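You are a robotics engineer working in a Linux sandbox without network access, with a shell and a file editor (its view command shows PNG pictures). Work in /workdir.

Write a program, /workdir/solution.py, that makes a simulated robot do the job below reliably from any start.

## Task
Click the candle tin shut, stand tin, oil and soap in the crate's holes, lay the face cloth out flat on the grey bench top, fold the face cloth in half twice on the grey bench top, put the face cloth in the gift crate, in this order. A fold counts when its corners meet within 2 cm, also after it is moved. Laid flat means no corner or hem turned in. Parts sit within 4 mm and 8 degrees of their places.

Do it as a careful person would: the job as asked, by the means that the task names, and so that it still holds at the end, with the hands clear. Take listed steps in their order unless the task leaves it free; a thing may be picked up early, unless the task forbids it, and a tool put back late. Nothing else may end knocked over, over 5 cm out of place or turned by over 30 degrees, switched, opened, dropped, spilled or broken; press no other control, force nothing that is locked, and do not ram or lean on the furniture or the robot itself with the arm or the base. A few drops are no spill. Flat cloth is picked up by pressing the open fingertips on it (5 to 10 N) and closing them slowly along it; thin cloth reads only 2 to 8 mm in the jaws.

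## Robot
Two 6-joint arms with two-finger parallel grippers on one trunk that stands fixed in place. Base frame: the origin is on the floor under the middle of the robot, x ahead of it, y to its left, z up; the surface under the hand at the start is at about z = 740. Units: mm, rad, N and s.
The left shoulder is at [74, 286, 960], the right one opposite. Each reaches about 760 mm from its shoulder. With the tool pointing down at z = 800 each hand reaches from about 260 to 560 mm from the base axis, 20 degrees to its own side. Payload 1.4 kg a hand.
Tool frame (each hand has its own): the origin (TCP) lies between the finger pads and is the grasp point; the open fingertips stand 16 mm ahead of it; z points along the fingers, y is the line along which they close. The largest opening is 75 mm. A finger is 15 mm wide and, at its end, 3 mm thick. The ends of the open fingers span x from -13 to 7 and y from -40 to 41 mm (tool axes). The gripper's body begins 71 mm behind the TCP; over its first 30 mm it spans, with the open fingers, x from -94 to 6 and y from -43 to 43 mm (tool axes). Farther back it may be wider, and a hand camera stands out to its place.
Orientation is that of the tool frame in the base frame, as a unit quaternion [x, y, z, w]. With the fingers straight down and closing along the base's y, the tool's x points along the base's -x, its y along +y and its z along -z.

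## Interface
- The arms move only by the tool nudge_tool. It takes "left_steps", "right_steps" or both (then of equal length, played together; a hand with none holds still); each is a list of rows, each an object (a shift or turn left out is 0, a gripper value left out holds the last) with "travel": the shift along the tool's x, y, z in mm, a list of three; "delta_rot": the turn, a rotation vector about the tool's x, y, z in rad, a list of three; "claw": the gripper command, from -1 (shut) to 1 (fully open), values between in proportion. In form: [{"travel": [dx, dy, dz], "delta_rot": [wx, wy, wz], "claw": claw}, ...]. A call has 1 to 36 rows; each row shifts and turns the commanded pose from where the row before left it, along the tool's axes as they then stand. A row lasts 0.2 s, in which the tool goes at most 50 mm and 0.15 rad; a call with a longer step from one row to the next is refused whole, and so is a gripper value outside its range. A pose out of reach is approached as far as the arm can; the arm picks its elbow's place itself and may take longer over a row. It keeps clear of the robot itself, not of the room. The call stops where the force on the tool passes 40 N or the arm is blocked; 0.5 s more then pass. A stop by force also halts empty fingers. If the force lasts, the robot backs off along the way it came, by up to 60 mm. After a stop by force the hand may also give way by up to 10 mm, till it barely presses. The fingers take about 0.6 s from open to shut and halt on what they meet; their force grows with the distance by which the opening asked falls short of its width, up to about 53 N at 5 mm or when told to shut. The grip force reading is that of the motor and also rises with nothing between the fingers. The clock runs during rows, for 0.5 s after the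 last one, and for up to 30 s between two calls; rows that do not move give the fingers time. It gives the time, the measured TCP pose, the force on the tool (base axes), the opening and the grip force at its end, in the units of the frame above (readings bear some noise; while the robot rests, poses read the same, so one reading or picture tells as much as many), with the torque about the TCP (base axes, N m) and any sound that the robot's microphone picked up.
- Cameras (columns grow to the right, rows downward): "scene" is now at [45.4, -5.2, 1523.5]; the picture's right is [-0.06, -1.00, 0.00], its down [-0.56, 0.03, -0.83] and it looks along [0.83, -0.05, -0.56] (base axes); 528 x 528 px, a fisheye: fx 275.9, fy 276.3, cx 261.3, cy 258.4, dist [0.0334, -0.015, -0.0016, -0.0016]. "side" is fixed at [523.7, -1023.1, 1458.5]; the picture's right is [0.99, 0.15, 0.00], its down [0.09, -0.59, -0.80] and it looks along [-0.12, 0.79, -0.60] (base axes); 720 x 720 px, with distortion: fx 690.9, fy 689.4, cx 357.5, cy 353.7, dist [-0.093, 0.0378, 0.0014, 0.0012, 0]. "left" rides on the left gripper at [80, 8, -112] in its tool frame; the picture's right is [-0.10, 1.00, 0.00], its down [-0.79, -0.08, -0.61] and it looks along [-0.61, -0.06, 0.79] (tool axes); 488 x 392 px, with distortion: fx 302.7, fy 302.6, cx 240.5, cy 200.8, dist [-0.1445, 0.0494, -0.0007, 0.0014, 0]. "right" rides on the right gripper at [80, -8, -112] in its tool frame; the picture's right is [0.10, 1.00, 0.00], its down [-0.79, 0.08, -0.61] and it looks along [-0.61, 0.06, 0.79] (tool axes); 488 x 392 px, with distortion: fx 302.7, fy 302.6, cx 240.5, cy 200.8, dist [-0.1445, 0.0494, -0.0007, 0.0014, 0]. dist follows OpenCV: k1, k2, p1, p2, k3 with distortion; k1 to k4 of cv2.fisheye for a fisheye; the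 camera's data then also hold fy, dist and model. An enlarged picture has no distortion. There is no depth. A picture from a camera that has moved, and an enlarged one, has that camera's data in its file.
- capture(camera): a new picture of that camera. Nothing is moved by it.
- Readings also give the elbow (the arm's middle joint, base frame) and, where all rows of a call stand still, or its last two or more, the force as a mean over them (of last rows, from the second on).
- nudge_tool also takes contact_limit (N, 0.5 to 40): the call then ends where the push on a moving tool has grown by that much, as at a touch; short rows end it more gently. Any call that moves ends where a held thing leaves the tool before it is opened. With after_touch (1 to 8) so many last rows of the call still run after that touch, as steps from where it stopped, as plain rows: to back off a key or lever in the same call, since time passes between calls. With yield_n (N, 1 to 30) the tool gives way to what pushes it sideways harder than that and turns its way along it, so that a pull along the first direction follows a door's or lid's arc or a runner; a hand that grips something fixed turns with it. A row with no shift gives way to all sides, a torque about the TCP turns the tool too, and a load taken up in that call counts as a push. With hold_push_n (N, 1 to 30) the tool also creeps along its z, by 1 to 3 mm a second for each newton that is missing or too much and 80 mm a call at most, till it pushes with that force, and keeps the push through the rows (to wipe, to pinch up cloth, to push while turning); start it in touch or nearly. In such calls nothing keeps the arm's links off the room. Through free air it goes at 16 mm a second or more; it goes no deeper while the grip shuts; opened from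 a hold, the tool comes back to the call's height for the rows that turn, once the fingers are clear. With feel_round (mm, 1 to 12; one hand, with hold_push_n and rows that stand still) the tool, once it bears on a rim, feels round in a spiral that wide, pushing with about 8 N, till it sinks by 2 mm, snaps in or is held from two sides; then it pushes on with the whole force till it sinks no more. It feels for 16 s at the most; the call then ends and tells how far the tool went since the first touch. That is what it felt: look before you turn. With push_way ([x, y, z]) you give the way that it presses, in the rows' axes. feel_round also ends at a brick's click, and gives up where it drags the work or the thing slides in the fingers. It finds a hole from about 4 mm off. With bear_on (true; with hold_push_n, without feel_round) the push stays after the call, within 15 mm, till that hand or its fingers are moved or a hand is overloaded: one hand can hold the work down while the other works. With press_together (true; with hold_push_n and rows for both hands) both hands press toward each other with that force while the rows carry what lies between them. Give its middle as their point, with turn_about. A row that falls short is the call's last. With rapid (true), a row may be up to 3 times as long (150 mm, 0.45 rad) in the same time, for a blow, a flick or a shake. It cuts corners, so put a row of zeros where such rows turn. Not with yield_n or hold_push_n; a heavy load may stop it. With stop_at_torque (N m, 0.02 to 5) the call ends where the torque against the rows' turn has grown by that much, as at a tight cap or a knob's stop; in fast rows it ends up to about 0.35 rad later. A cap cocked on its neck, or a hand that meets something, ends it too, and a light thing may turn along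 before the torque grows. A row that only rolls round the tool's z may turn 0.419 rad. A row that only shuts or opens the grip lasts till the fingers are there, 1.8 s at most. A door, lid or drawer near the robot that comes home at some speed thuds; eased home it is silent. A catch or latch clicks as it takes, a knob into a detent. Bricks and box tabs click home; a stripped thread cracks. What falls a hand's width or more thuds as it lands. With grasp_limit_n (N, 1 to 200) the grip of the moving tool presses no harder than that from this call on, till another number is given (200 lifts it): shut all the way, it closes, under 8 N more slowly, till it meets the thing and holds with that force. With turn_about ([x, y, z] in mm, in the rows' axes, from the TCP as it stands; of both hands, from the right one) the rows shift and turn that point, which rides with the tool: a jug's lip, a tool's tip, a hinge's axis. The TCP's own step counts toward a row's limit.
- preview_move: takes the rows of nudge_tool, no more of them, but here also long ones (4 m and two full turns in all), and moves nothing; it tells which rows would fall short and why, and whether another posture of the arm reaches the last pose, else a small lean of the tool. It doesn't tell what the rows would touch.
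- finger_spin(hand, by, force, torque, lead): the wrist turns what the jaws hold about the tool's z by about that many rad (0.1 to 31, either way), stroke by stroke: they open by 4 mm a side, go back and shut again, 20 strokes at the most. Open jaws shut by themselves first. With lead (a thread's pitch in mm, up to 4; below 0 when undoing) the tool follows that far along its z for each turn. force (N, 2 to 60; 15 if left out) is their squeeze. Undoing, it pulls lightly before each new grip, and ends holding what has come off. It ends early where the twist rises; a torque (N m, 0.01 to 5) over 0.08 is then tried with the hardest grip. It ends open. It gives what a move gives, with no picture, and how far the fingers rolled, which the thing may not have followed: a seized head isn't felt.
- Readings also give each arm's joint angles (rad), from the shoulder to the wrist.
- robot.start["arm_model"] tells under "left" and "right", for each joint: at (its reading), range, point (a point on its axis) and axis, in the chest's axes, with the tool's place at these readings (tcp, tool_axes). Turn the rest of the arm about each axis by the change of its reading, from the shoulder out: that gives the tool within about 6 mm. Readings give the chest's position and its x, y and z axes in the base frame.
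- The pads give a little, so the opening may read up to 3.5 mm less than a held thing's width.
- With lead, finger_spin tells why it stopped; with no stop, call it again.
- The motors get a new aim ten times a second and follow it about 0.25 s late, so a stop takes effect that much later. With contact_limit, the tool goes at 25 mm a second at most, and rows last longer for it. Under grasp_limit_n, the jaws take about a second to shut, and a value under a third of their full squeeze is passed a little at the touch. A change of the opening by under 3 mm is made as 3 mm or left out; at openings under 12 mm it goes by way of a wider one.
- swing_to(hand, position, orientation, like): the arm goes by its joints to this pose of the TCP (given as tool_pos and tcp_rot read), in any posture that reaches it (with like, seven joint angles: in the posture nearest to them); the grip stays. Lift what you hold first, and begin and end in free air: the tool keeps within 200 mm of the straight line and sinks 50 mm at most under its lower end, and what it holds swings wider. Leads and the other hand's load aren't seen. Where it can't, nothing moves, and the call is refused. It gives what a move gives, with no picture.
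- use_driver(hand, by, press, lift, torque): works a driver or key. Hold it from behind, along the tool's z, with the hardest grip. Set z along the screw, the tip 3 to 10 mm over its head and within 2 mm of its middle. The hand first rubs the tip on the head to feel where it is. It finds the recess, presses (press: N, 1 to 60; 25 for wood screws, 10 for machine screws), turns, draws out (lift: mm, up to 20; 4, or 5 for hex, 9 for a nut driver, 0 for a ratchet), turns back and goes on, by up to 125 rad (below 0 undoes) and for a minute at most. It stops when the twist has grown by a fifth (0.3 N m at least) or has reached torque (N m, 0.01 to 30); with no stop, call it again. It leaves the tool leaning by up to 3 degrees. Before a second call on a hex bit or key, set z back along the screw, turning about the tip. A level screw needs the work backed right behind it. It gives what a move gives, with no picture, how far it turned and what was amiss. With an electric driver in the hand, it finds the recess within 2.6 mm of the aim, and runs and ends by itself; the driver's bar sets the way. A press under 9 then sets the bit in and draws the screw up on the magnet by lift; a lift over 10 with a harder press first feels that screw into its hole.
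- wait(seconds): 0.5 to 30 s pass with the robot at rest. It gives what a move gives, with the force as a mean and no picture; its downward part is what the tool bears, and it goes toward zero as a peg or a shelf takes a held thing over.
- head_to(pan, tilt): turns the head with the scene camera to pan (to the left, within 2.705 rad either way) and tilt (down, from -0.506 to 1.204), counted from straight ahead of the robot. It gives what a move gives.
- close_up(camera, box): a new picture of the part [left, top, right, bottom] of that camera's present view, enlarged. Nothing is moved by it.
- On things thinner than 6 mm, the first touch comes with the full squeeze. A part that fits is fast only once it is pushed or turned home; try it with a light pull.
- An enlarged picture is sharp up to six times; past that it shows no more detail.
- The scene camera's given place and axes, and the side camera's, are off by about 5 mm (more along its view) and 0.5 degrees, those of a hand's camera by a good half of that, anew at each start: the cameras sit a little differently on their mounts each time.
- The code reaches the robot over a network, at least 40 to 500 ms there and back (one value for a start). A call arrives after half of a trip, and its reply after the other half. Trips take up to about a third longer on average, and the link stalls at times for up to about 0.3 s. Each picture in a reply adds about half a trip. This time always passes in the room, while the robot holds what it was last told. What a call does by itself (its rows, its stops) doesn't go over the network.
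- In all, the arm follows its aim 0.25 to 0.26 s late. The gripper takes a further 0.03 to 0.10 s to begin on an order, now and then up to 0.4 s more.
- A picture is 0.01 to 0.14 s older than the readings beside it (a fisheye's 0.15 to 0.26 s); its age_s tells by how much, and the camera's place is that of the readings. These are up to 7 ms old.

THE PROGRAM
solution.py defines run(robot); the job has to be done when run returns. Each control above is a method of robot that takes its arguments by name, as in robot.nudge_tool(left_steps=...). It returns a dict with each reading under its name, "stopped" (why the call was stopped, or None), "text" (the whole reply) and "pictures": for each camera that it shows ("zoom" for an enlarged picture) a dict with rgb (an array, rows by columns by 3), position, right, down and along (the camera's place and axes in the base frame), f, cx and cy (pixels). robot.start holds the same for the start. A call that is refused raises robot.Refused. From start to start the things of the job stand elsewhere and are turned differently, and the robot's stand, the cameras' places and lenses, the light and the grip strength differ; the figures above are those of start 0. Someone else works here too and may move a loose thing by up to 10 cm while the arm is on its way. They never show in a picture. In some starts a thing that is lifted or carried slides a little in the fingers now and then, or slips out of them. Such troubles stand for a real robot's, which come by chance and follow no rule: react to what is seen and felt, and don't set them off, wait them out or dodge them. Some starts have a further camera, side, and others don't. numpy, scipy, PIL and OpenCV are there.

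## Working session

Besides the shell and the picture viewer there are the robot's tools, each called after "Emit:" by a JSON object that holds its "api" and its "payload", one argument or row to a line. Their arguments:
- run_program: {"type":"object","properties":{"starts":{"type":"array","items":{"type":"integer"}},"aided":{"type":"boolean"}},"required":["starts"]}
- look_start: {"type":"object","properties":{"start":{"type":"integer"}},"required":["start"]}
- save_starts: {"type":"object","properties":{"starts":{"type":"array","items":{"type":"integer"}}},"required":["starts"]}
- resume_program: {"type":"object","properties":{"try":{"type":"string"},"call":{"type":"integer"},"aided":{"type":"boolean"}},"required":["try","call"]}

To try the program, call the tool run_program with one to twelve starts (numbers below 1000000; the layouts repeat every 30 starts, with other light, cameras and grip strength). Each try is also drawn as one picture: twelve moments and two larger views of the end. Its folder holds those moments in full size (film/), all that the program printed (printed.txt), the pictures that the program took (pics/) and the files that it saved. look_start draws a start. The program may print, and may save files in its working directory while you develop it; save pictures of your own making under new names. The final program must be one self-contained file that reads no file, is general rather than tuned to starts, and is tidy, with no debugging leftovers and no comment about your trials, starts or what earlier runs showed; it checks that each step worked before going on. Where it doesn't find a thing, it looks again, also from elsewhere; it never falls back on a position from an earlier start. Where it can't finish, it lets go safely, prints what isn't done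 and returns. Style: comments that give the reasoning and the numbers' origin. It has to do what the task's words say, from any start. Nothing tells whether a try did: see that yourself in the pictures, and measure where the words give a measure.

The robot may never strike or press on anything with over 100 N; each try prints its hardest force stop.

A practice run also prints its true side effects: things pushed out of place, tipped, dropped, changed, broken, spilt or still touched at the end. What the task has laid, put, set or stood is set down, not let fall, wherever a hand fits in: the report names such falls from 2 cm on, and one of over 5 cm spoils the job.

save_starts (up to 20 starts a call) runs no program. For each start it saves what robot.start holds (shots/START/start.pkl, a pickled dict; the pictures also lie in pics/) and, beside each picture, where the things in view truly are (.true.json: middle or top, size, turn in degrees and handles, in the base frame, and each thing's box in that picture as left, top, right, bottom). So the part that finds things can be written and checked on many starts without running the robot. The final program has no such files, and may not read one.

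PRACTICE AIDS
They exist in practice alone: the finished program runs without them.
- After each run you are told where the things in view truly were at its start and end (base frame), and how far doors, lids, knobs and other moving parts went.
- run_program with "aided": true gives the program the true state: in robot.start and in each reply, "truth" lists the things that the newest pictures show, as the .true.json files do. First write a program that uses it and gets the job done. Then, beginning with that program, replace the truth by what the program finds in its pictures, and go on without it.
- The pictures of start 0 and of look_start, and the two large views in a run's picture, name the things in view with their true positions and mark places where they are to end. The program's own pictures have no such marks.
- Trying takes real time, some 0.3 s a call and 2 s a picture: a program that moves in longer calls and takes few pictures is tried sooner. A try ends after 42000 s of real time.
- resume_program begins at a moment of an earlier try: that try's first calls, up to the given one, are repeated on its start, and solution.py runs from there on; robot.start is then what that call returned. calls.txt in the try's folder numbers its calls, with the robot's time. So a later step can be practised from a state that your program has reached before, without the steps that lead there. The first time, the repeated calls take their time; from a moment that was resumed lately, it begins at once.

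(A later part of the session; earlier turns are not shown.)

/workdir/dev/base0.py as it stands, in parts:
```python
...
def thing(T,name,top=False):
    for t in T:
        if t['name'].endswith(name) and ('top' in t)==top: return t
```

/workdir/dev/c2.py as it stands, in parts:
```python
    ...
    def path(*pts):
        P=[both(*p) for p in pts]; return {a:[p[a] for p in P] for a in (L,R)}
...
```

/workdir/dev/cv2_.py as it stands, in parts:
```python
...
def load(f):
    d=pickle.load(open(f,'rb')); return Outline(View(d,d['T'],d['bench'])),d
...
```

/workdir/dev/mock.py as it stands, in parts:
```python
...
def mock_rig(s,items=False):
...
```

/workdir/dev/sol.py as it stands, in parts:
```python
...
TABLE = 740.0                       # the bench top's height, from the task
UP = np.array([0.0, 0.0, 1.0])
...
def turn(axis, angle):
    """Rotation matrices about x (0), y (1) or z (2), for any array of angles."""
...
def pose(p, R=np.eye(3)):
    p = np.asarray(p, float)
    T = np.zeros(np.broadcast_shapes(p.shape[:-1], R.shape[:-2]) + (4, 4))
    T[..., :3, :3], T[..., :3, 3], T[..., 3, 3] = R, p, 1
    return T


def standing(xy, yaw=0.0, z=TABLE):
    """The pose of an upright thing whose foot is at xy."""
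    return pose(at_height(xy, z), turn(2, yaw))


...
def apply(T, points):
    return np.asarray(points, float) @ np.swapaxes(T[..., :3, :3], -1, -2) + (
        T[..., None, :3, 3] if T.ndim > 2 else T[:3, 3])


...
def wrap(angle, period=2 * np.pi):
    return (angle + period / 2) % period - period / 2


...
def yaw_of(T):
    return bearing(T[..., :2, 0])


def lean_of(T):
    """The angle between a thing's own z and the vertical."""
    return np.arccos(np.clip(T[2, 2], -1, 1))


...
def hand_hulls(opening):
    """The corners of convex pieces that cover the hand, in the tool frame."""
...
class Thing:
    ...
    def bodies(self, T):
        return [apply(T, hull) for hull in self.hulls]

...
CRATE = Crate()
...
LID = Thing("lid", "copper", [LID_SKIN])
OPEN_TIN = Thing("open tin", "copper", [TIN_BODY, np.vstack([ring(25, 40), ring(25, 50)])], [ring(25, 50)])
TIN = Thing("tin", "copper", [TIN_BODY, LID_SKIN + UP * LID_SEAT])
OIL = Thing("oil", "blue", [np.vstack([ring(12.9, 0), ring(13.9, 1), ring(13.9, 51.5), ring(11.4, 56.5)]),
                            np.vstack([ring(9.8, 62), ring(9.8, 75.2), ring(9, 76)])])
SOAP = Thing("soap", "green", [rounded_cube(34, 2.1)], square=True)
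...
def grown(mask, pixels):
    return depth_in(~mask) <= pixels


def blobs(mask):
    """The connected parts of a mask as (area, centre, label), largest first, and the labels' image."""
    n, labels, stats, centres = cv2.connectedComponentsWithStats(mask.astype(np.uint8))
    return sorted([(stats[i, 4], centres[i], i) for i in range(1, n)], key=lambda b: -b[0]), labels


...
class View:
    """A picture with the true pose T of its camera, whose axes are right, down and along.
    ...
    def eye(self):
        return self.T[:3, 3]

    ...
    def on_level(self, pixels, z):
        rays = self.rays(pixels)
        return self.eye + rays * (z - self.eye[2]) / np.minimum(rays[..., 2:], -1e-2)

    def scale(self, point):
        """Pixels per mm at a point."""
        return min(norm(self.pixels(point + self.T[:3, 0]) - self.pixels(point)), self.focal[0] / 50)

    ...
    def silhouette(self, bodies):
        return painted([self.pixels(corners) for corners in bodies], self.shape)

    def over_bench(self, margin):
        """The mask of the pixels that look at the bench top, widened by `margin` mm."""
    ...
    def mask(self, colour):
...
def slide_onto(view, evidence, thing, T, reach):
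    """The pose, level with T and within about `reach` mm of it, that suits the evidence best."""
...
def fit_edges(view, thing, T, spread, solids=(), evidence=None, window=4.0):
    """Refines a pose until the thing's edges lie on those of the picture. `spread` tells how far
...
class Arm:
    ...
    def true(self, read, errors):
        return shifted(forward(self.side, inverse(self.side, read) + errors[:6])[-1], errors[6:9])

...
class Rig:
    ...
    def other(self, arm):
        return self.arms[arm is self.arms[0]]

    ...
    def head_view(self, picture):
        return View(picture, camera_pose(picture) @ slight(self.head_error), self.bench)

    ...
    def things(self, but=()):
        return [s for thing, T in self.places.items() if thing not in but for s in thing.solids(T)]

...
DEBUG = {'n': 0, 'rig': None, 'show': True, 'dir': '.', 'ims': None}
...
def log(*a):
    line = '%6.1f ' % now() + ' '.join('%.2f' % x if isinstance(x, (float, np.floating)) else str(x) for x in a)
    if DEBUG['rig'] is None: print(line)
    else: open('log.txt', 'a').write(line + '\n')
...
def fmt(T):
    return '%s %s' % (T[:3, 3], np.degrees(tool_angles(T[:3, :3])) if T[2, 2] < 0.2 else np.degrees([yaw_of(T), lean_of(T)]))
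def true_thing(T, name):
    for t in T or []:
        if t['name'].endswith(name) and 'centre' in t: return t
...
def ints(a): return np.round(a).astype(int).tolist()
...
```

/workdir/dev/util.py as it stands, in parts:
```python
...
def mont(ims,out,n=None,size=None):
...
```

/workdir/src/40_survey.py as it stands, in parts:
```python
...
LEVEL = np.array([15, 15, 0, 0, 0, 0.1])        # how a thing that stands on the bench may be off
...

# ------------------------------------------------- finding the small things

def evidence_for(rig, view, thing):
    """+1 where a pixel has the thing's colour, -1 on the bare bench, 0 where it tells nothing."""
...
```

View /workdir/dev/m1.png

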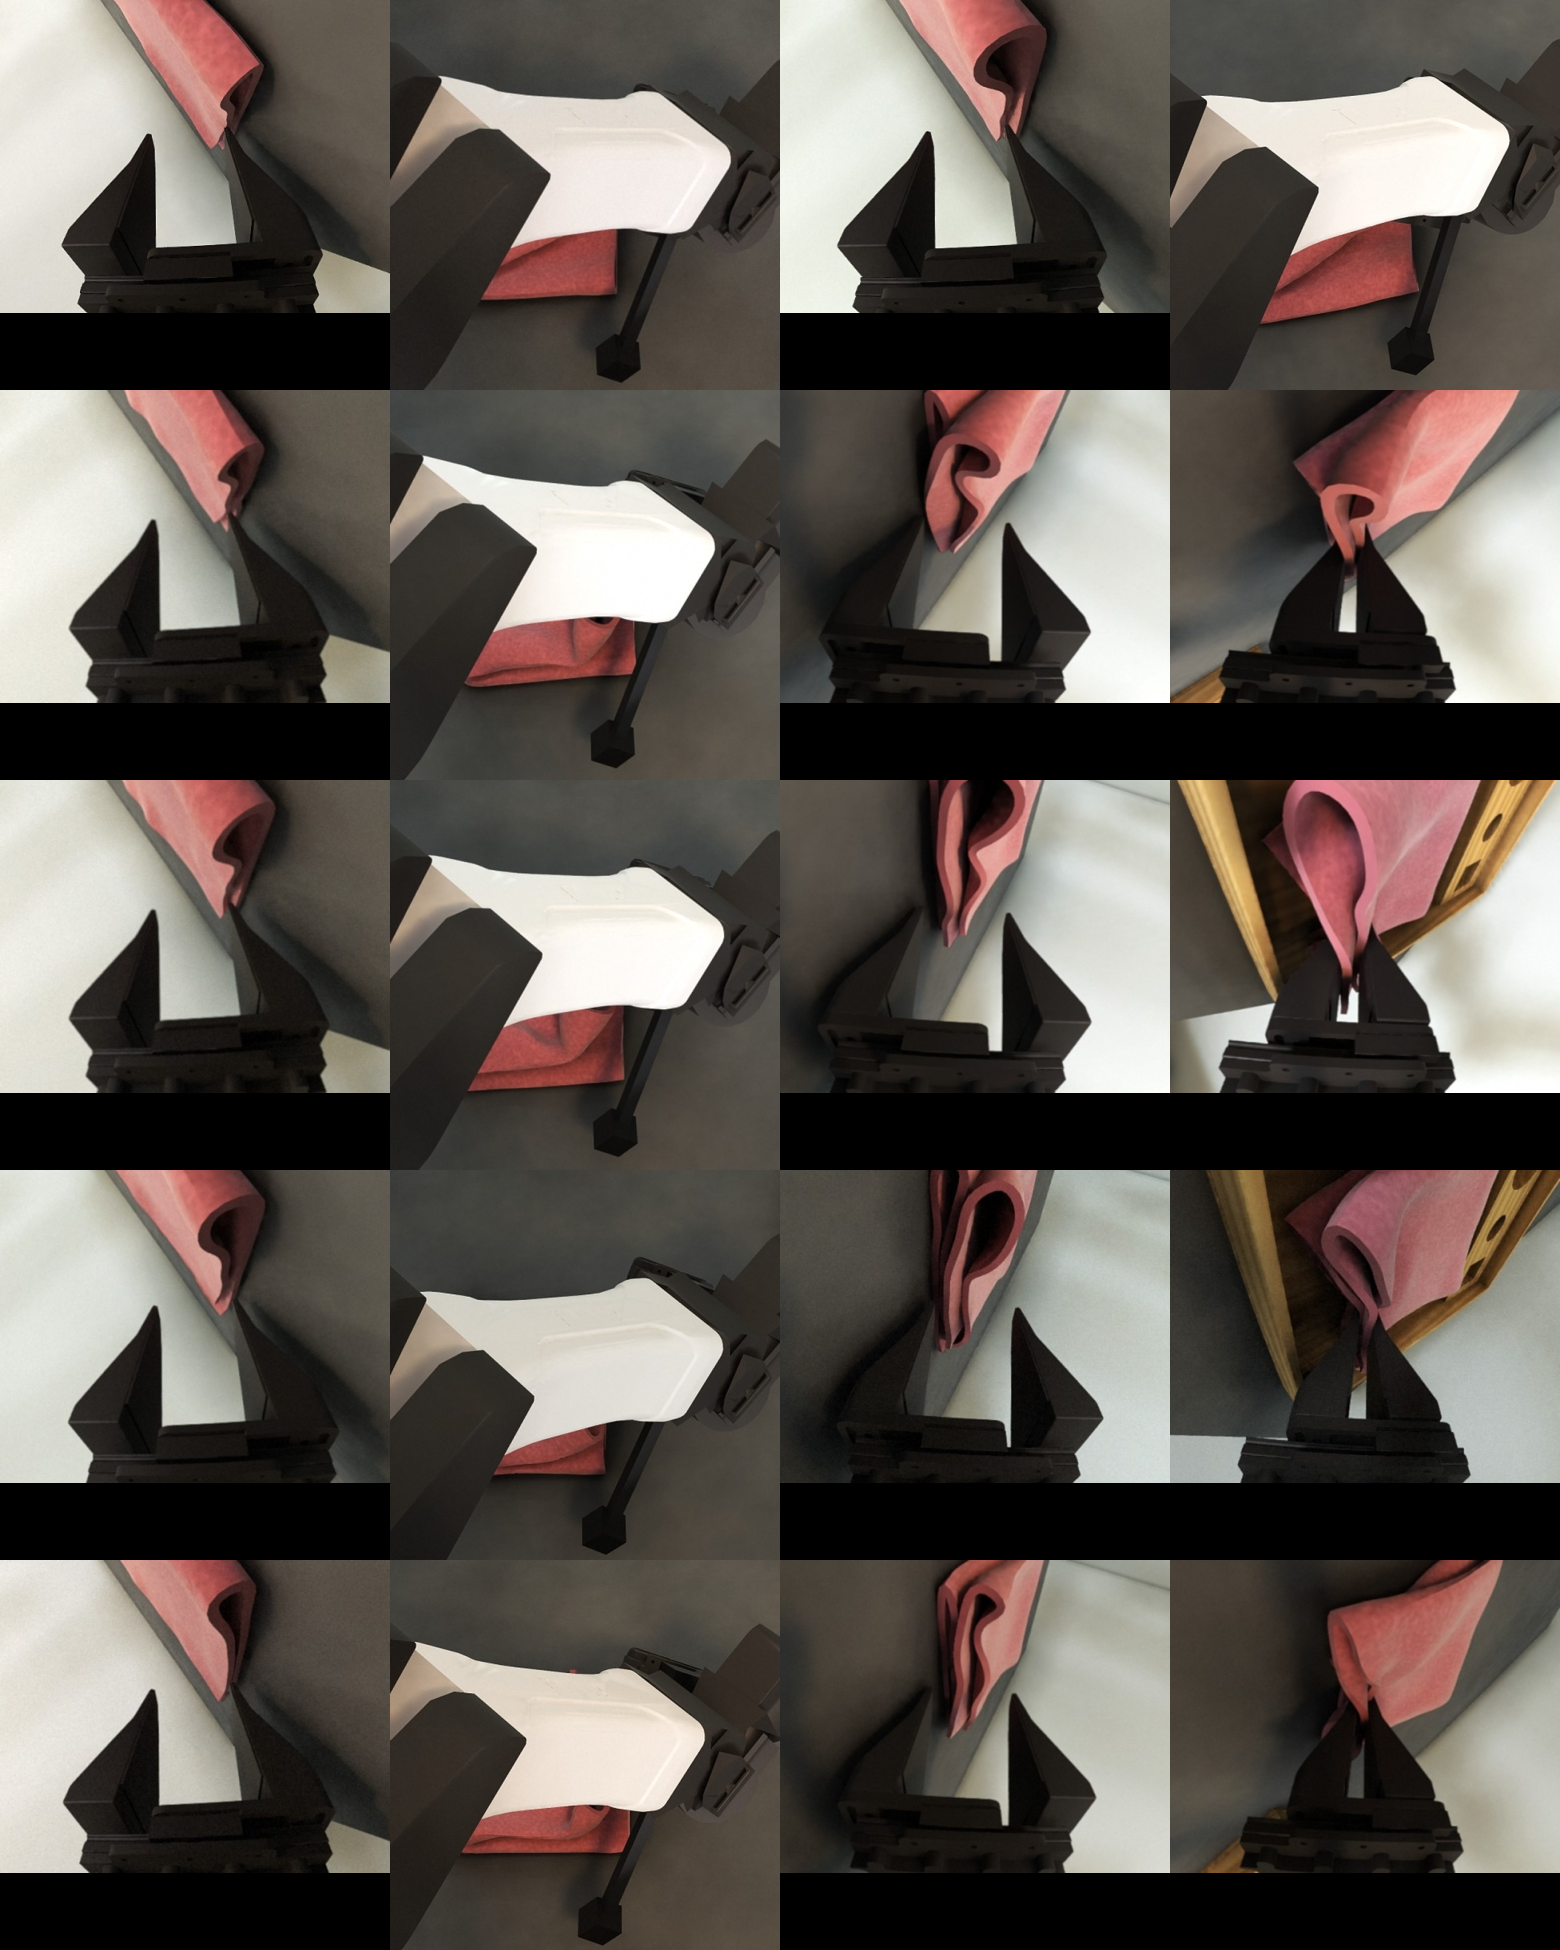

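```bash
cd /workdir
cat dev/fx.py dev/e4.py dev/e5.py dev/layouts.py dev/mock.py dev/top.py dev/build.py dev/util.py; python3 dev/layouts.py 2>&1 | head -40
```

```text
def save_view(rig,v,name,**kw):
    save_image(v.rgb.astype(np.uint8),name)
    pickle.dump(dict(rgb=v.rgb.astype(np.uint8),focal=v.focal,centre=v.centre,radial=v.radial,tangential=v.tangential,T=v.T,bench=rig.bench,crate=rig.places[CRATE],C=true_corners(rig),arms=[a.T for a in rig.arms],**kw),open('dbg/%03d_%s.pkl'%(DEBUG['n'],name),'wb'))
def trace(rig,tag):
    if 'frame' in DEBUG:
        F,order,name=DEBUG['frame']; arms=DEBUG.get('arms',[])
        log('  T',name,tag,[a.opening for a in arms],ints(apply(inv(F),true_corners(rig)[order])),[ints(apply(inv(F),fingertips(a.T))) for a in arms])
        if tag in ('laid','pinched') and name!='re':
            save_view(rig,rig.close_view(F[:3,3],200 if name=='f1' else 130),name+'_head_'+tag,F=F)
            if tag=='laid':
                for a in arms: save_view(rig,rig.hand_view(a),name+'_hand_'+tag,F=F)
def strip_ends(o,way,side):
    k=np.argmax([(middle_of(e)-o.centre)@way for e in o.edges]); r,l,nl,nr=np.roll(o.rim[o.quad],-k,0)
    return np.array([l,nl,r,nr] if side>0 else [r,nr,l,nl])
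def near_first(o):
    return np.roll(o.rim[o.quad],-np.argmin([middle_of(e)[0] for e in o.edges]),0)
def go(rig,cy,F,order,name,*args):
    log_carry(cy); DEBUG['frame']=(F,order,name); DEBUG['arms']=sorted(cy.holds,key=lambda a:-a.side); trace(rig,'before')
    try: cy.run(*args); o=look_at_cloth(rig); trace(rig,'after')
    finally: del DEBUG['frame']
    return o
def fold1(rig,o,drift=(12,3,4),**P):
    Q=near_first(o); a,b,c,d=Q; cy=plan_first_fold(rig,Q,**P)
    C=true_corners(rig); idx=[int(np.argmin(norm(C[:,:2]-q))) for q in Q]; ia,ib,ic,id_=idx
    log('outline err',ints(Q-C[idx,:2])); F=edge_frame(d,c); o=go(rig,cy,F,idx,'f1',drift)
    C=apply(inv(F),true_corners(rig)); log('RES1',P,'L',ints(C[ia]-C[id_]),'R',ints(C[ib]-C[ic]),'sides',ints(o.sides))
    return o,cy.site[:2,0],idx
def axes_frame(p,axes): return pose(at_height(p,740),np.array([np.r_[axes[0],0],np.r_[axes[1],0],UP]).T)
def fold2(rig,o,way,idx,side,drift=(12,0,4),release=44.,**P):
    ia,ib,ic,id_=idx; order=[ic,ib,ia,id_] if side>0 else [id_,ia,ib,ic]; ends=strip_ends(o,way,side)
    cy=plan_second_fold(rig,ends,**P); axes=[cy.site[:2,0],cy.site[:2,1]*np.sign(cy.site[:2,1]@way)]
    F=axes_frame(ends[2],axes); log('ends',ints(apply(inv(F),at_height(ends,740))[:,:2])); o=go(rig,cy,F,order,'f2',drift,release)
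    log('RES2',P,*stack(rig,order,axes),'sides',ints(o.sides))
    return o,order,axes
def plan_shift(rig,o,axes,over=0.,inside=8,opening=60.,aside=0.):
    end,side=axes; mids=[middle_of(e) for e in o.edges]; mid=lambda w:mids[np.argmax([(m-o.centre)@w for m in mids])]
    L=125; p=mid(-end); way=unit(mid(end)-p); p=p+inside*way+aside*side
    sites=free_sites(rig,[(-40,-100),(170,-100),(170,100),(-40,100)],[(180,-85),(180,85)],3000)
    costs=norm(apply(sites,[(70,0,0)])[:,0,:2]-(430,0))/100; b=np.argsort(costs)[:200]
    lay=[(L+15,L+60),(L+12,L+20),(.8*L,.88*L,0,.3*over),(.48*L,.56*L,0,.7*over),(.2*L,40,0,over),(0,20,0,over)]
    return plan_carry(rig,standing(p,bearing(way)),[Pinch((0,0),(0,0),tilted_along(0),opening)],[(5,50),(40,130),(60,L+70)],sites[b],costs[b],lay)
def relay(rig,o,order,axes,**P):
    cy=plan_shift(rig,o,axes,**P); F=axes_frame(cy.start[:2,3],axes); new=[(cy.site@inv(cy.start))[:2,:2]@a for a in axes]
    old=globals()['trace']
    def tr(rig,tag): log('  S',tag,[a.opening for a in cy.holds],*stack(rig,order,axes if tag in ('before','pinched') else new))
    globals()['trace']=tr
    try: o=go(rig,cy,F,order,'re',(-8,0,4),50.)
    finally: globals()['trace']=old
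    log('RES3',P,*stack(rig,order,new),'sides',ints(o.sides)); return o,new
def run(robot):
    rig=Rig(robot); T0=robot.start['truth']
    try: survey(rig)
    except Trouble as e: print('TROUBLE',e)
    D={'truth':T0,'truth2':rig.truth,'sights':DEBUG.get('sights'),'errors':[a.errors for a in rig.arms],'head':rig.head_error,'crate':rig.places[CRATE],'bench':rig.bench,'scene':rig.head_picture,'views':[]}
    # hover over every item with the nearer arm and take a picture
    for n in ('tin','lid','bottle','cube'):
        t=true_thing(rig.truth if true_thing(rig.truth,n) else T0,n); p=np.array(t['centre'])
        for arm in sorted(rig.arms,key=lambda a:norm(p-arm_base(a.side))):
            az=bearing(p-arm_base(arm.side))
            C=[pose(at_height(p[:2]+10*heading(az),TABLE+120),tool(az+d,tl)) for tl in (0,.2,.4,.6,.75) for d in (0,.5,-.5)]
            C=[c for c in C if arm.slack(c)>0.05 and rig.room(arm,c)>20]
            if C:
                rig.travel({arm:C[0],rig.other(arm):rig.other(arm).rest}); pic=rig.picture(arm.name)
                D['views'].append((n,arm.side,pic,arm.T@arm.mount,arm.T,rig.truth)); break
    pickle.dump(D,open('e4.pkl','wb')); print('t',rig.time)
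def run(robot):
    rig=restore(robot); rig.note(robot.wait(seconds=.5)); v=variant('e5'); log('variant',v,time.strftime('%X')); print('variant',v,time.strftime('%X'))
    L,R=rig.arms
    for beta,tilt,lean in ([(90,35,0),(50,38,0),(90,20,0)] if v==0 else [(90,40,0),(90,0,0),(90,0,15)]):
        u=at_height(heading(np.radians(beta)),0); c=np.array([420,0,TABLE+150.])
        def P(d):
            if lean: Rs={L:tool(0,0,-np.radians(lean)),R:tool(0,0,np.radians(lean))}
            else: Rs={L:tool(np.radians(beta)-np.pi,np.radians(tilt)),R:tool(np.radians(beta),np.radians(tilt))}
            return {a:pose(c+a.side*u*d/2-FINGERTIP*Rs[a][:,2],Rs[a]) for a in rig.arms}
        def fine(d): p=P(d); return gap_between(L.body(p[L],60),R.body(p[R],60))
        dmin=min(d for d in range(20,300,2) if fine(d)>6)
        log('slack',[a.slack(T) for a,T in P(dmin).items()])
        if min(a.slack(T) for a,T in P(dmin).items())<0.03: continue
        rig.travel(P(dmin+130),60.)
        st=rig.move(P(dmin),6); d=norm(fingertips(L.T)-fingertips(R.T))
        log('RES',beta,tilt,lean,'dmin',dmin,'got',d,st,'fine',gap_between(L.body(L.T),R.body(R.T)),'coarse',gap_between(coarse_body(L,L.T),coarse_body(R,R.T)),L.force,R.force)
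        rig.move(P(dmin+130))
    print('end',time.strftime('%X'))
exec(open('/workdir/dev/sol.py').read())
import json,glob
def truth_of(s):
    T={}
    for f in sorted(glob.glob(f'/workdir/shots/{s}/pics/*.true.json')):
        d=json.load(open(f)); d=d['things'] if isinstance(d,dict) else d
        for t in d: T[t['name']+('_top' if 'top' in t else '')]=t
    return T
def layout(s):
    T=truth_of(s); out={}
    b=T.get('grey bench top_top') or {3:dict(top=[473,0,740],yaw=-90),24:dict(top=[441,158,740],yaw=-45)}[s%30]; out['bench']=standing(b['top'],np.radians(b['yaw']+90))
    for k,th in (('gift crate',CRATE),('copper candle tin',OPEN_TIN),('bath oil bottle',OIL),('soap cube',SOAP),('copper tin lid',LID)):
        if k in T: out[th]=standing(T[k]['centre'],np.radians(T[k]['yaw']))
    out['cloth']=T['face cloth']; return out
def px(p): p=np.asarray(p)[...,:2]; return np.int32(np.stack([155-p[...,1]/5.2,215-p[...,0]/5.2],-1)*8)
def draw(l,s):
    im=np.full((235,310,3),255,np.uint8)
    def poly(P,c,fill=False):
        (cv2.fillPoly(im,[px(P)],c,cv2.LINE_AA,3) if fill else cv2.polylines(im,[px(P)],True,c,1,cv2.LINE_AA,3))
    poly(apply(l['bench'],rectangle(*BENCH,0)),(215,215,215),True); poly(rectangle(113,402,0,(48,0)),(0,0,0))
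    for sd in (1,-1): poly(ring(636,0,(60,300*sd)),(150,150,255)); poly(ring(490,0,(60,300*sd)),(200,200,255))
    for line in CRATE.lines: poly(apply(l[CRATE],line),(40,90,140))
    for th,c in ((OPEN_TIN,(0,60,200)),(LID,(0,150,255)),(OIL,(255,0,0)),(SOAP,(0,170,0))):
        if th in l: poly(ring(th.radius,0,l[th][:2,3]),c,True)
    C=np.array(l['cloth']['own_corners']); poly(ring(80,0,l['cloth']['centre'][:2]),(180,100,255)); poly(np.array([C[2],l['cloth']['centre']]),(180,0,255))
    cv2.putText(im,str(s),(3,16),0,.6,(0,0,0),1); return im,poly
if __name__=='__main__':
    ims=[draw(layout(s),s)[0] for s in range(30)]
    cv2.imwrite('/workdir/dev/m1.png',np.vstack([np.hstack(ims[i:i+5]) for i in range(0,30,5)]))
__name__='x'
exec(open('/workdir/dev/layouts.py').read())
def mock_rig(s,items=False):
    S=pickle.load(open(f'/workdir/shots/{s}/start.pkl','rb'))
    class R: start=S
    rig=Rig(R); DEBUG['rig']=None; l=layout(s); rig.bench=l['bench']
    rig.places={k:v for k,v in l.items() if isinstance(k,Thing) and (items or k is CRATE)}
    if not items:
        for th in (TIN,OIL,SOAP): rig.places[th]=l[CRATE]@pose([*HOLES[th.name],5])
    for a in rig.arms: a.read=a.rest
    return rig,l
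import sys; exec(open('/workdir/dev/mock.py').read())
ims=[]
for s in eval(sys.argv[1]):
    l=layout(s); im=np.full((390,390,3),255,np.uint8); P=lambda p:(int(195-p[1]/4),int(340-p[0]/4))
    def poly(pts,c): cv2.polylines(im,[np.array([P(p) for p in pts])],True,c,1,cv2.LINE_AA)
    poly(apply(l['bench'],rectangle(*BENCH,0)),(0,0,0)); poly(rectangle(113,402,0,(48,0)),(160,160,160))
    for k,T in l.items():
        if k is CRATE:
            for ln in CRATE.lines[1:]: poly(apply(T,ln),(0,100,200))
        elif isinstance(k,Thing): poly(apply(T,ring(k.radius,0)),(200,0,0))
    for side in (1,-1):
        for r in (490,636): cv2.circle(im,P(arm_base(side)),r//4,(0,200,0) if side>0 else (0,0,255),1)
    t=true_thing(json.load(open(f'/workdir/shots/{s}/pics/000_scene.true.json')) if 0 else None,'cloth')
    cv2.putText(im,str(s),(5,20),0,.7,(0,0,0),2); ims.append(im)
ims+=[ims[0]*0]*(-len(ims)%4); cv2.imwrite('/workdir/dev/m1.png',np.vstack([np.hstack(ims[i:i+4]) for i in range(0,len(ims),4)]))
import sys,glob,re
final='--final' in sys.argv
src=''.join(open(f).read() for f in sorted(glob.glob('/workdir/src/*.py')))
if final:
    src=''.join(l for l in src.splitlines(True) if not l.rstrip().endswith('#D'))
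else:
    src+='\n'+open('/workdir/dev/debug.py').read()
    for f in sys.argv[1:]:
        if f.endswith('.pkl'): src+='\nSTATE=pickle.loads(%r)\n'%open(f,'rb').read()
        elif not f.startswith('--'): src+='\n'+open(f).read()
if not final and '\ndef run(' in src:
    src+='''
_run = run
def run(robot):
    try: _run(Counted(robot))
    except Timeout: log("TIMEOUT")
    except Exception:
        log(traceback.format_exc()); print('CRASH', ' | '.join(l.strip() for l in traceback.format_exc().splitlines()[-7:] if '~~' not in l and '^^' not in l))
'''
out='/workdir/dev/sol.py' if '--lib' in sys.argv else '/workdir/solution.py'
open(out,'w').write(src.rstrip()+'\n'); compile(src,out,'exec'); print(out,len(src.splitlines()),'lines')
import numpy as np, cv2
from PIL import Image
def mont(ims,out,n=None,size=None):
    if size: ims=[cv2.resize(i,(size,int(size*i.shape[0]/i.shape[1])),interpolation=cv2.INTER_AREA) for i in ims]
    n=n or int(np.ceil(np.sqrt(len(ims))))
    h=max(i.shape[0] for i in ims); w=max(i.shape[1] for i in ims)
    M=np.zeros((h*int(np.ceil(len(ims)/n)),w*n,3),np.uint8)
    for i,im in enumerate(ims):
        if im.ndim==2: im=np.dstack([im]*3)
        M[i//n*h:i//n*h+im.shape[0],i%n*w:i%n*w+im.shape[1]]=im
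    Image.fromarray(M).save(out)
```

```bash
cd /workdir; python3 -c "
import json
d=json.load(open('shots/0/pics/000_scene.true.json'))
for t in (d if isinstance(d,list) else d.get('things',d)): print(t)
" | cut -c1-600; python3 dev/top.py "[0,1,3,8,9,12,18,19,24,25,27,28]"
```

```text
{'name': 'gift crate', 'centre': [620.0, -352.0, 760.0], 'size': [284.0, 204.0, 40.0], 'yaw': 7.0, 'tilt': 0, 'foot_top_z': [740.0, 780.0], 'box': [307, 307, 388, 387]}
{'name': 'copper candle tin', 'centre': [496.0, -80.0, 765.0], 'size': [54.0, 54.0, 50.0], 'yaw': -51.0, 'tilt': 0, 'foot_top_z': [740.0, 790.0], 'box': [268, 369, 287, 390]}
{'name': 'bath oil bottle', 'centre': [429.0, -222.0, 778.0], 'size': [28.0, 28.0, 76.0], 'yaw': 119.0, 'tilt': 0, 'foot_top_z': [740.0, 816.0], 'box': [319, 383, 332, 401]}
{'name': 'soap cube', 'centre': [397.0, -542.0, 757.0], 'size': [34.0, 34.0, 34.0], 'yaw': -177.0, 'tilt': 0, 'foot_top_z': [740.0, 774.0], 'box': [408, 379, 427, 397]}
{'name': 'copper tin lid', 'centre': [398.0, -325.0, 746.0], 'size': [56.0, 56.0, 12.0], 'yaw': -107.0, 'tilt': 0, 'foot_top_z': [740.0, 753.0], 'box': [347, 391, 368, 411]}
{'name': 'face cloth', 'centre': [575.0, 29.0, 762.0], 'corners': [[585.0, -106.0, 744.0], [649.0, 95.0, 744.0], [581.0, 128.0, 751.0], [528.0, -123.0, 743.0]], 'top_z': 803.0, 'own_corners': [[608.0, 85.0, 743.0], [513.0, 42.0, 743.0], [528.0, -123.0, 743.0], [637.0, 88.0, 743.0]], 'lies_open': 0.32, 'box': [245, 351, 290, 376]}
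{'name': 'grey bench top', 'top': [573.0, -50.0, 740.0], 'size': [1080.0, 530.0], 'yaw': -90.0}
{'name': 'gift crate', 'top': [583.0, -357.0, 745.0], 'size': [194.0, 190.0], 'yaw': 7.0}
```

View /workdir/dev/m1.png

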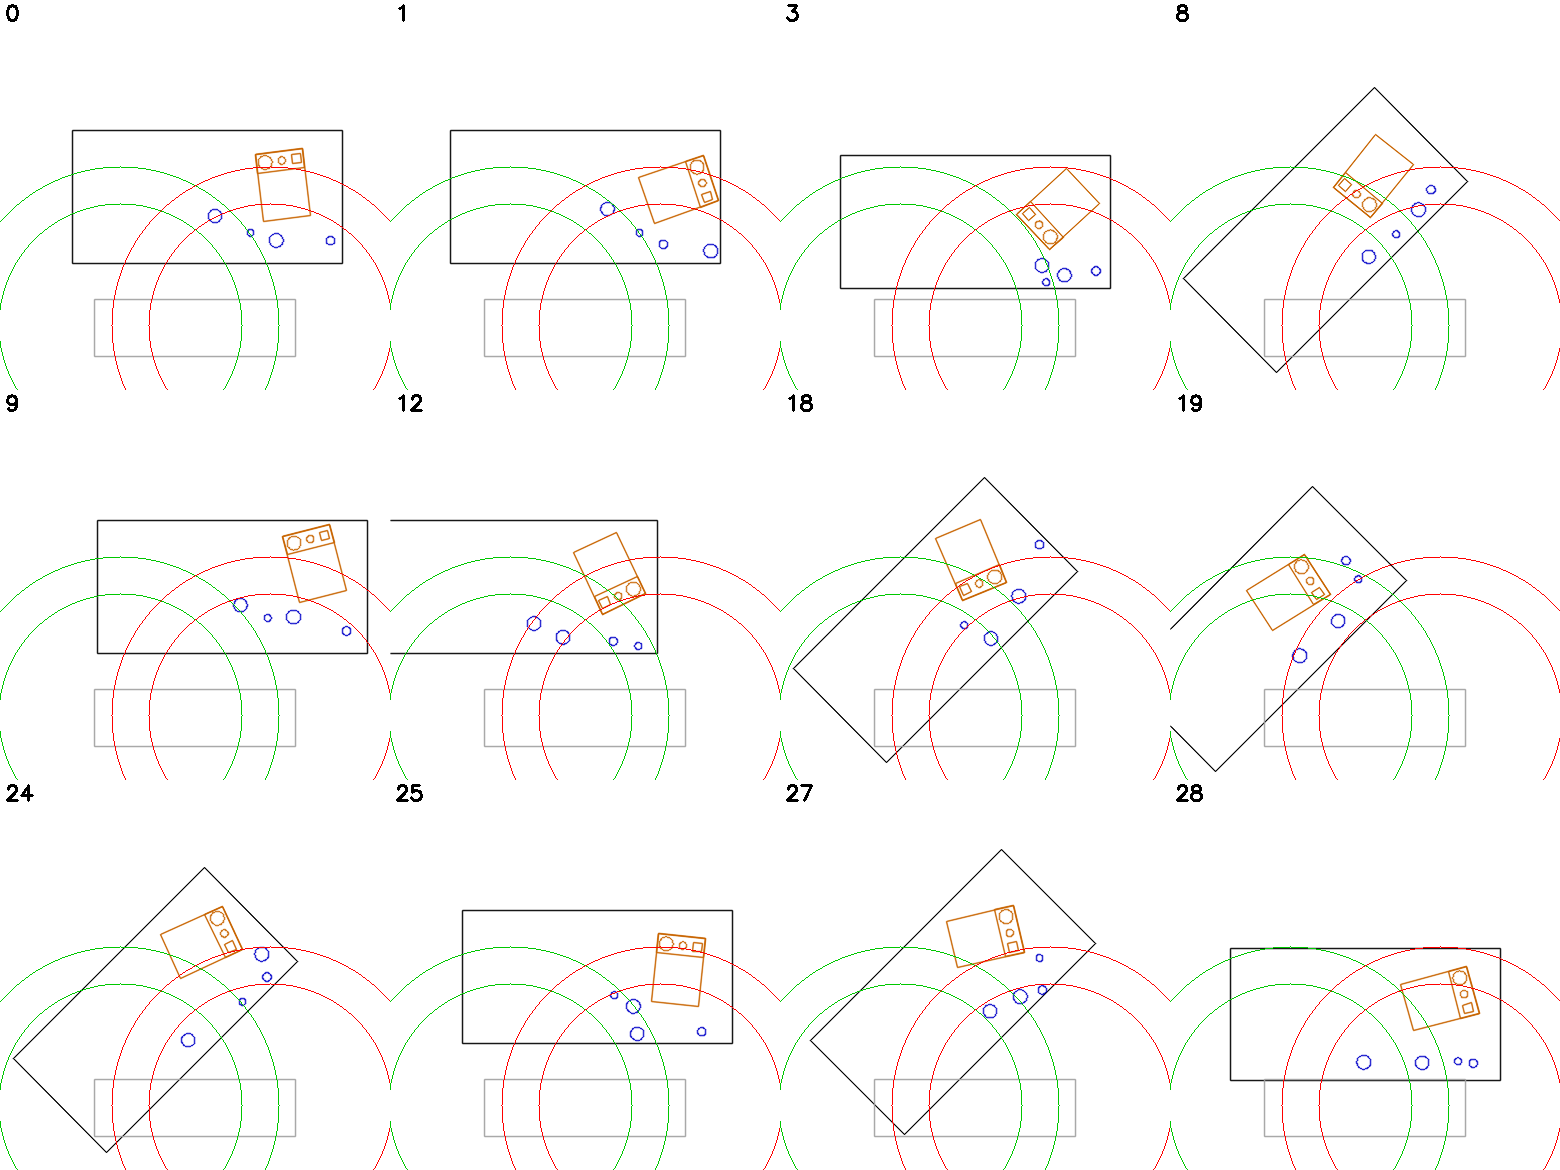

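```bash
cd /workdir; python3 - <<'E'
import re
s=open('src/40_survey.py').read()
i=s.index('\n\n# ------------------------------------------------- finding the small things')
open('src/40_survey.py','w').write(s[:i].rstrip()+'\n')
E
cat > src/45_finding.py <<'E'


# ------------------------------------------------- finding the small things
LYING = pose(0 * UP, turn(1, np.pi / 2))
TURNED = np.array([15, 15, 0, 0, 0, 0.3])       # how a cube of unknown turn may be off


def evidence_for(rig, view, thing):
    """+1 where a pixel has the thing's colour, -1 on the bare bench, 0 where it tells nothing."""
    found = view.mask(thing.colour)
    if thing.colour == "copper":        # the crate's wood and the floor are of much the same colour
        crate = grown(view.silhouette(CRATE.bodies(rig.places[CRATE])), 2)
        found = np.where(crate, view.mask("dark copper"), found & view.over_bench(10))
    if thing in (OPEN_TIN, TIN, OIL):   # wax and labels
        found = found | (view.mask("cream") & grown(found, 25 * view.focal[0] / (view.eye[2] - TABLE))
                         & view.over_bench(0))
    others = [body for other, T in rig.places.items() if other is not thing and other.colour == thing.colour
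              for body in other.bodies(T)]
    return 1.0 * (found & view.over_bench(60) & ~view.silhouette(others)) - view.mask("grey")


def postures(thing, xy, tipped):
    """The ways in which a thing may rest with its middle over xy."""
    if tipped:
        return [standing(xy, yaw, TABLE + thing.radius) @ LYING @ pose(-thing.middle) for yaw in np.arange(16) * np.pi / 8]
    return [standing(xy, yaw) for yaw in ((0, 0.52, -0.52) if thing.square else (0,))]


def locate(rig, view, thing, guesses, reach):
    """The fit of a thing that rests within `reach` mm of one of the guesses, or None."""
    evidence = evidence_for(rig, view, thing)
    T, score = max((slide_onto(view, evidence, thing, T, reach) for T in guesses), key=lambda found: found[1])
    spread = (0, 15, 15, 0.3, 0, 0) if lean_of(T) > 0.6 else TURNED if thing.square else LEVEL
    fit = fit_edges(view, thing, T, spread, rig.things(but=[thing]), evidence, 8)
    log("locate", thing.name, fmt(fit.T), "score", score, "share", fit.share)  #D
    return fit if score > 0.45 and fit.share > 0.5 else None


def sightings(rig, view, thing):
    """The middles of the largest patches of a thing's colour, in plan."""
    found, _ = blobs(cv2.morphologyEx(np.uint8(evidence_for(rig, view, thing) > 0), cv2.MORPH_OPEN, np.ones((2, 2))))
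    spots = [(area, view.on_level(centre, TABLE + thing.height / 2)) for area, centre, _ in found[:3]]
    return [spot for area, spot in spots if area > 0.5 * (thing.radius * view.scale(spot)) ** 2]
E
python3 dev/build.py --lib; ls runs/009_*/e4.pkl runs/006_*/e3.pkl | wc -l
cat > dev/f1.py <<'E'
exec(open('/workdir/dev/mock.py').read())
DEBUG['ims']=[]
names={'tin':OPEN_TIN,'lid':LID,'bottle':OIL,'cube':SOAP}
for f in sorted(glob.glob('/workdir/runs/009_*/e4.pkl')):
    D=pickle.load(open(f,'rb')); s=int(f.split('start')[1].split('/')[0]); rig,l=mock_rig(s%30,True); rig.places={CRATE:D['crate']}; rig.bench=D['bench']; rig.head_error=D['head']
    G=D['crate']@inv(l[CRATE]); v=rig.head_view(D['scene']); print('==',s)
    for n,th in names.items():
        print('  ',n,ints((G@l[th])[:2,3]),[ints(p[:2]-(G@l[th])[:2,3]) for p in sightings(rig,v,th)])
    for n,side,pic,Tc,T,tr in D['views']:
        th=names[n]; v=View(pic,Tc,rig.bench,[apply(T,h) for h in hand_hulls(75.)]); t=true_thing(tr,n); P=G@standing(t['centre'],np.radians(t['yaw']))
        rig.places={CRATE:D['crate'],**{k:G@l[k] for k in names.values()}}
        fit=locate(rig,v,th,postures(th,P[:2,3]+(20,-25),False),60)
        if fit: print('      err',fit.T[:2,3]-P[:2,3],np.degrees(wrap(yaw_of(fit.T)-yaw_of(P),np.pi/2)).round(1) if th.square else '')
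import sys; sys.path.insert(0,'/workdir/dev'); from util import mont
mont(DEBUG['ims'][:20],'/workdir/dev/m1.png',4,390)
E
python3 dev/f1.py
```

```text
/workdir/dev/sol.py 1980 lines
14
== 0
   tin [501, -87] [[-3, -1], [-221, 64], [-111, -238]]
   lid [403, -332] [[-117, 309], [-4, -1], [90, 244]]
   bottle [434, -229] [[-10, 1]]
   cube [402, -549] [[-6, -2]]
   0.0 locate open tin [501.2 -84.4 740. ] [0.9 0. ] score 1.05 share 0.52
      err [-0.1  3.1] 
   0.0 locate lid [ 401.8 -329.6  740. ] [-0.9  0. ] score 1.01 share 0.78
      err [-1.6  2.9] 
   0.0 locate oil [ 431.8 -227.4  740. ] [1.1 0. ] score 0.50 share 0.46
   0.0 locate soap [ 398.4 -548.6  740. ] [2.9 0. ] score 1.12 share 0.69
      err [-4.   0.8] -0.1
== 19
   tin [446, 106] [[-2, -2], [-149, 146], [188, -239]]
   lid [306, 259] [[-3, 0], [131, -159], [178, -140]]
   bottle [613, 27] [[-13, -3]]
   cube [687, 77] [[-6, -5]]
   0.0 locate open tin [442.5 103.7 740. ] [-0.3  0. ] score 1.06 share 0.67
      err [-3.4 -2.4] 
   0.0 locate lid [304.8 259.8 740. ] [-0.2  0. ] score 1.08 share 0.76
      err [-1.1  0.4] 
   0.0 locate oil [608.1  26.5 740. ] [-1.4  0. ] score 0.53 share 0.80
      err [-5.2 -0.7] 
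== 8
   tin [341, -16] [[-2, -4], [171, -198]]
   lid [528, -216] [[-4, -3], [-195, 199]]
   bottle [430, -126] [[1, -7]]
   cube [607, -266] [[35, -174], [-2, -5]]
   0.0 locate open tin [338.5 -17.  740. ] [0.1 0. ] score 1.08 share 0.71
      err [-2.8 -1.4] 
   0.0 locate lid [ 523.9 -217.7  740. ] [-1.7  0. ] score 1.12 share 0.72
      err [-4.  -1.9] 
   0.0 locate oil [ 427.4 -128.3  740. ] [0.6 0. ] score 0.53 share 0.59
      err [-3.1 -2.1] 
   0.0 locate soap [ 605.8 -268.4  740. ] [35.5  0. ] score 1.08 share 0.71
      err [-1.7 -2. ] 0.9
== 9
   tin [504, -186] [[-64, -206], [-158, 569], [18, -12]]
   lid [454, -398] [[-3, -4], [-100, 791], [-175, -172]]
   bottle [451, -295] [[-10, -2]]
   cube [396, -609] [[-2, -6]]
   0.0 locate open tin [ 497.8 -187.9  740. ] [-1.5  0. ] score 0.75 share 0.47
   0.0 locate lid [ 450.7 -398.9  740. ] [-0.2  0. ] score 1.06 share 0.94
      err [-3.5 -1. ] 
   0.0 locate oil [ 447.3 -297.   740. ] [0.1 0. ] score 0.45 share 0.42
   0.0 locate soap [ 395.8 -612.4  740. ] [38.1  0. ] score 1.07 share 0.89
      err [ 0.3 -3.3] 0.8
```

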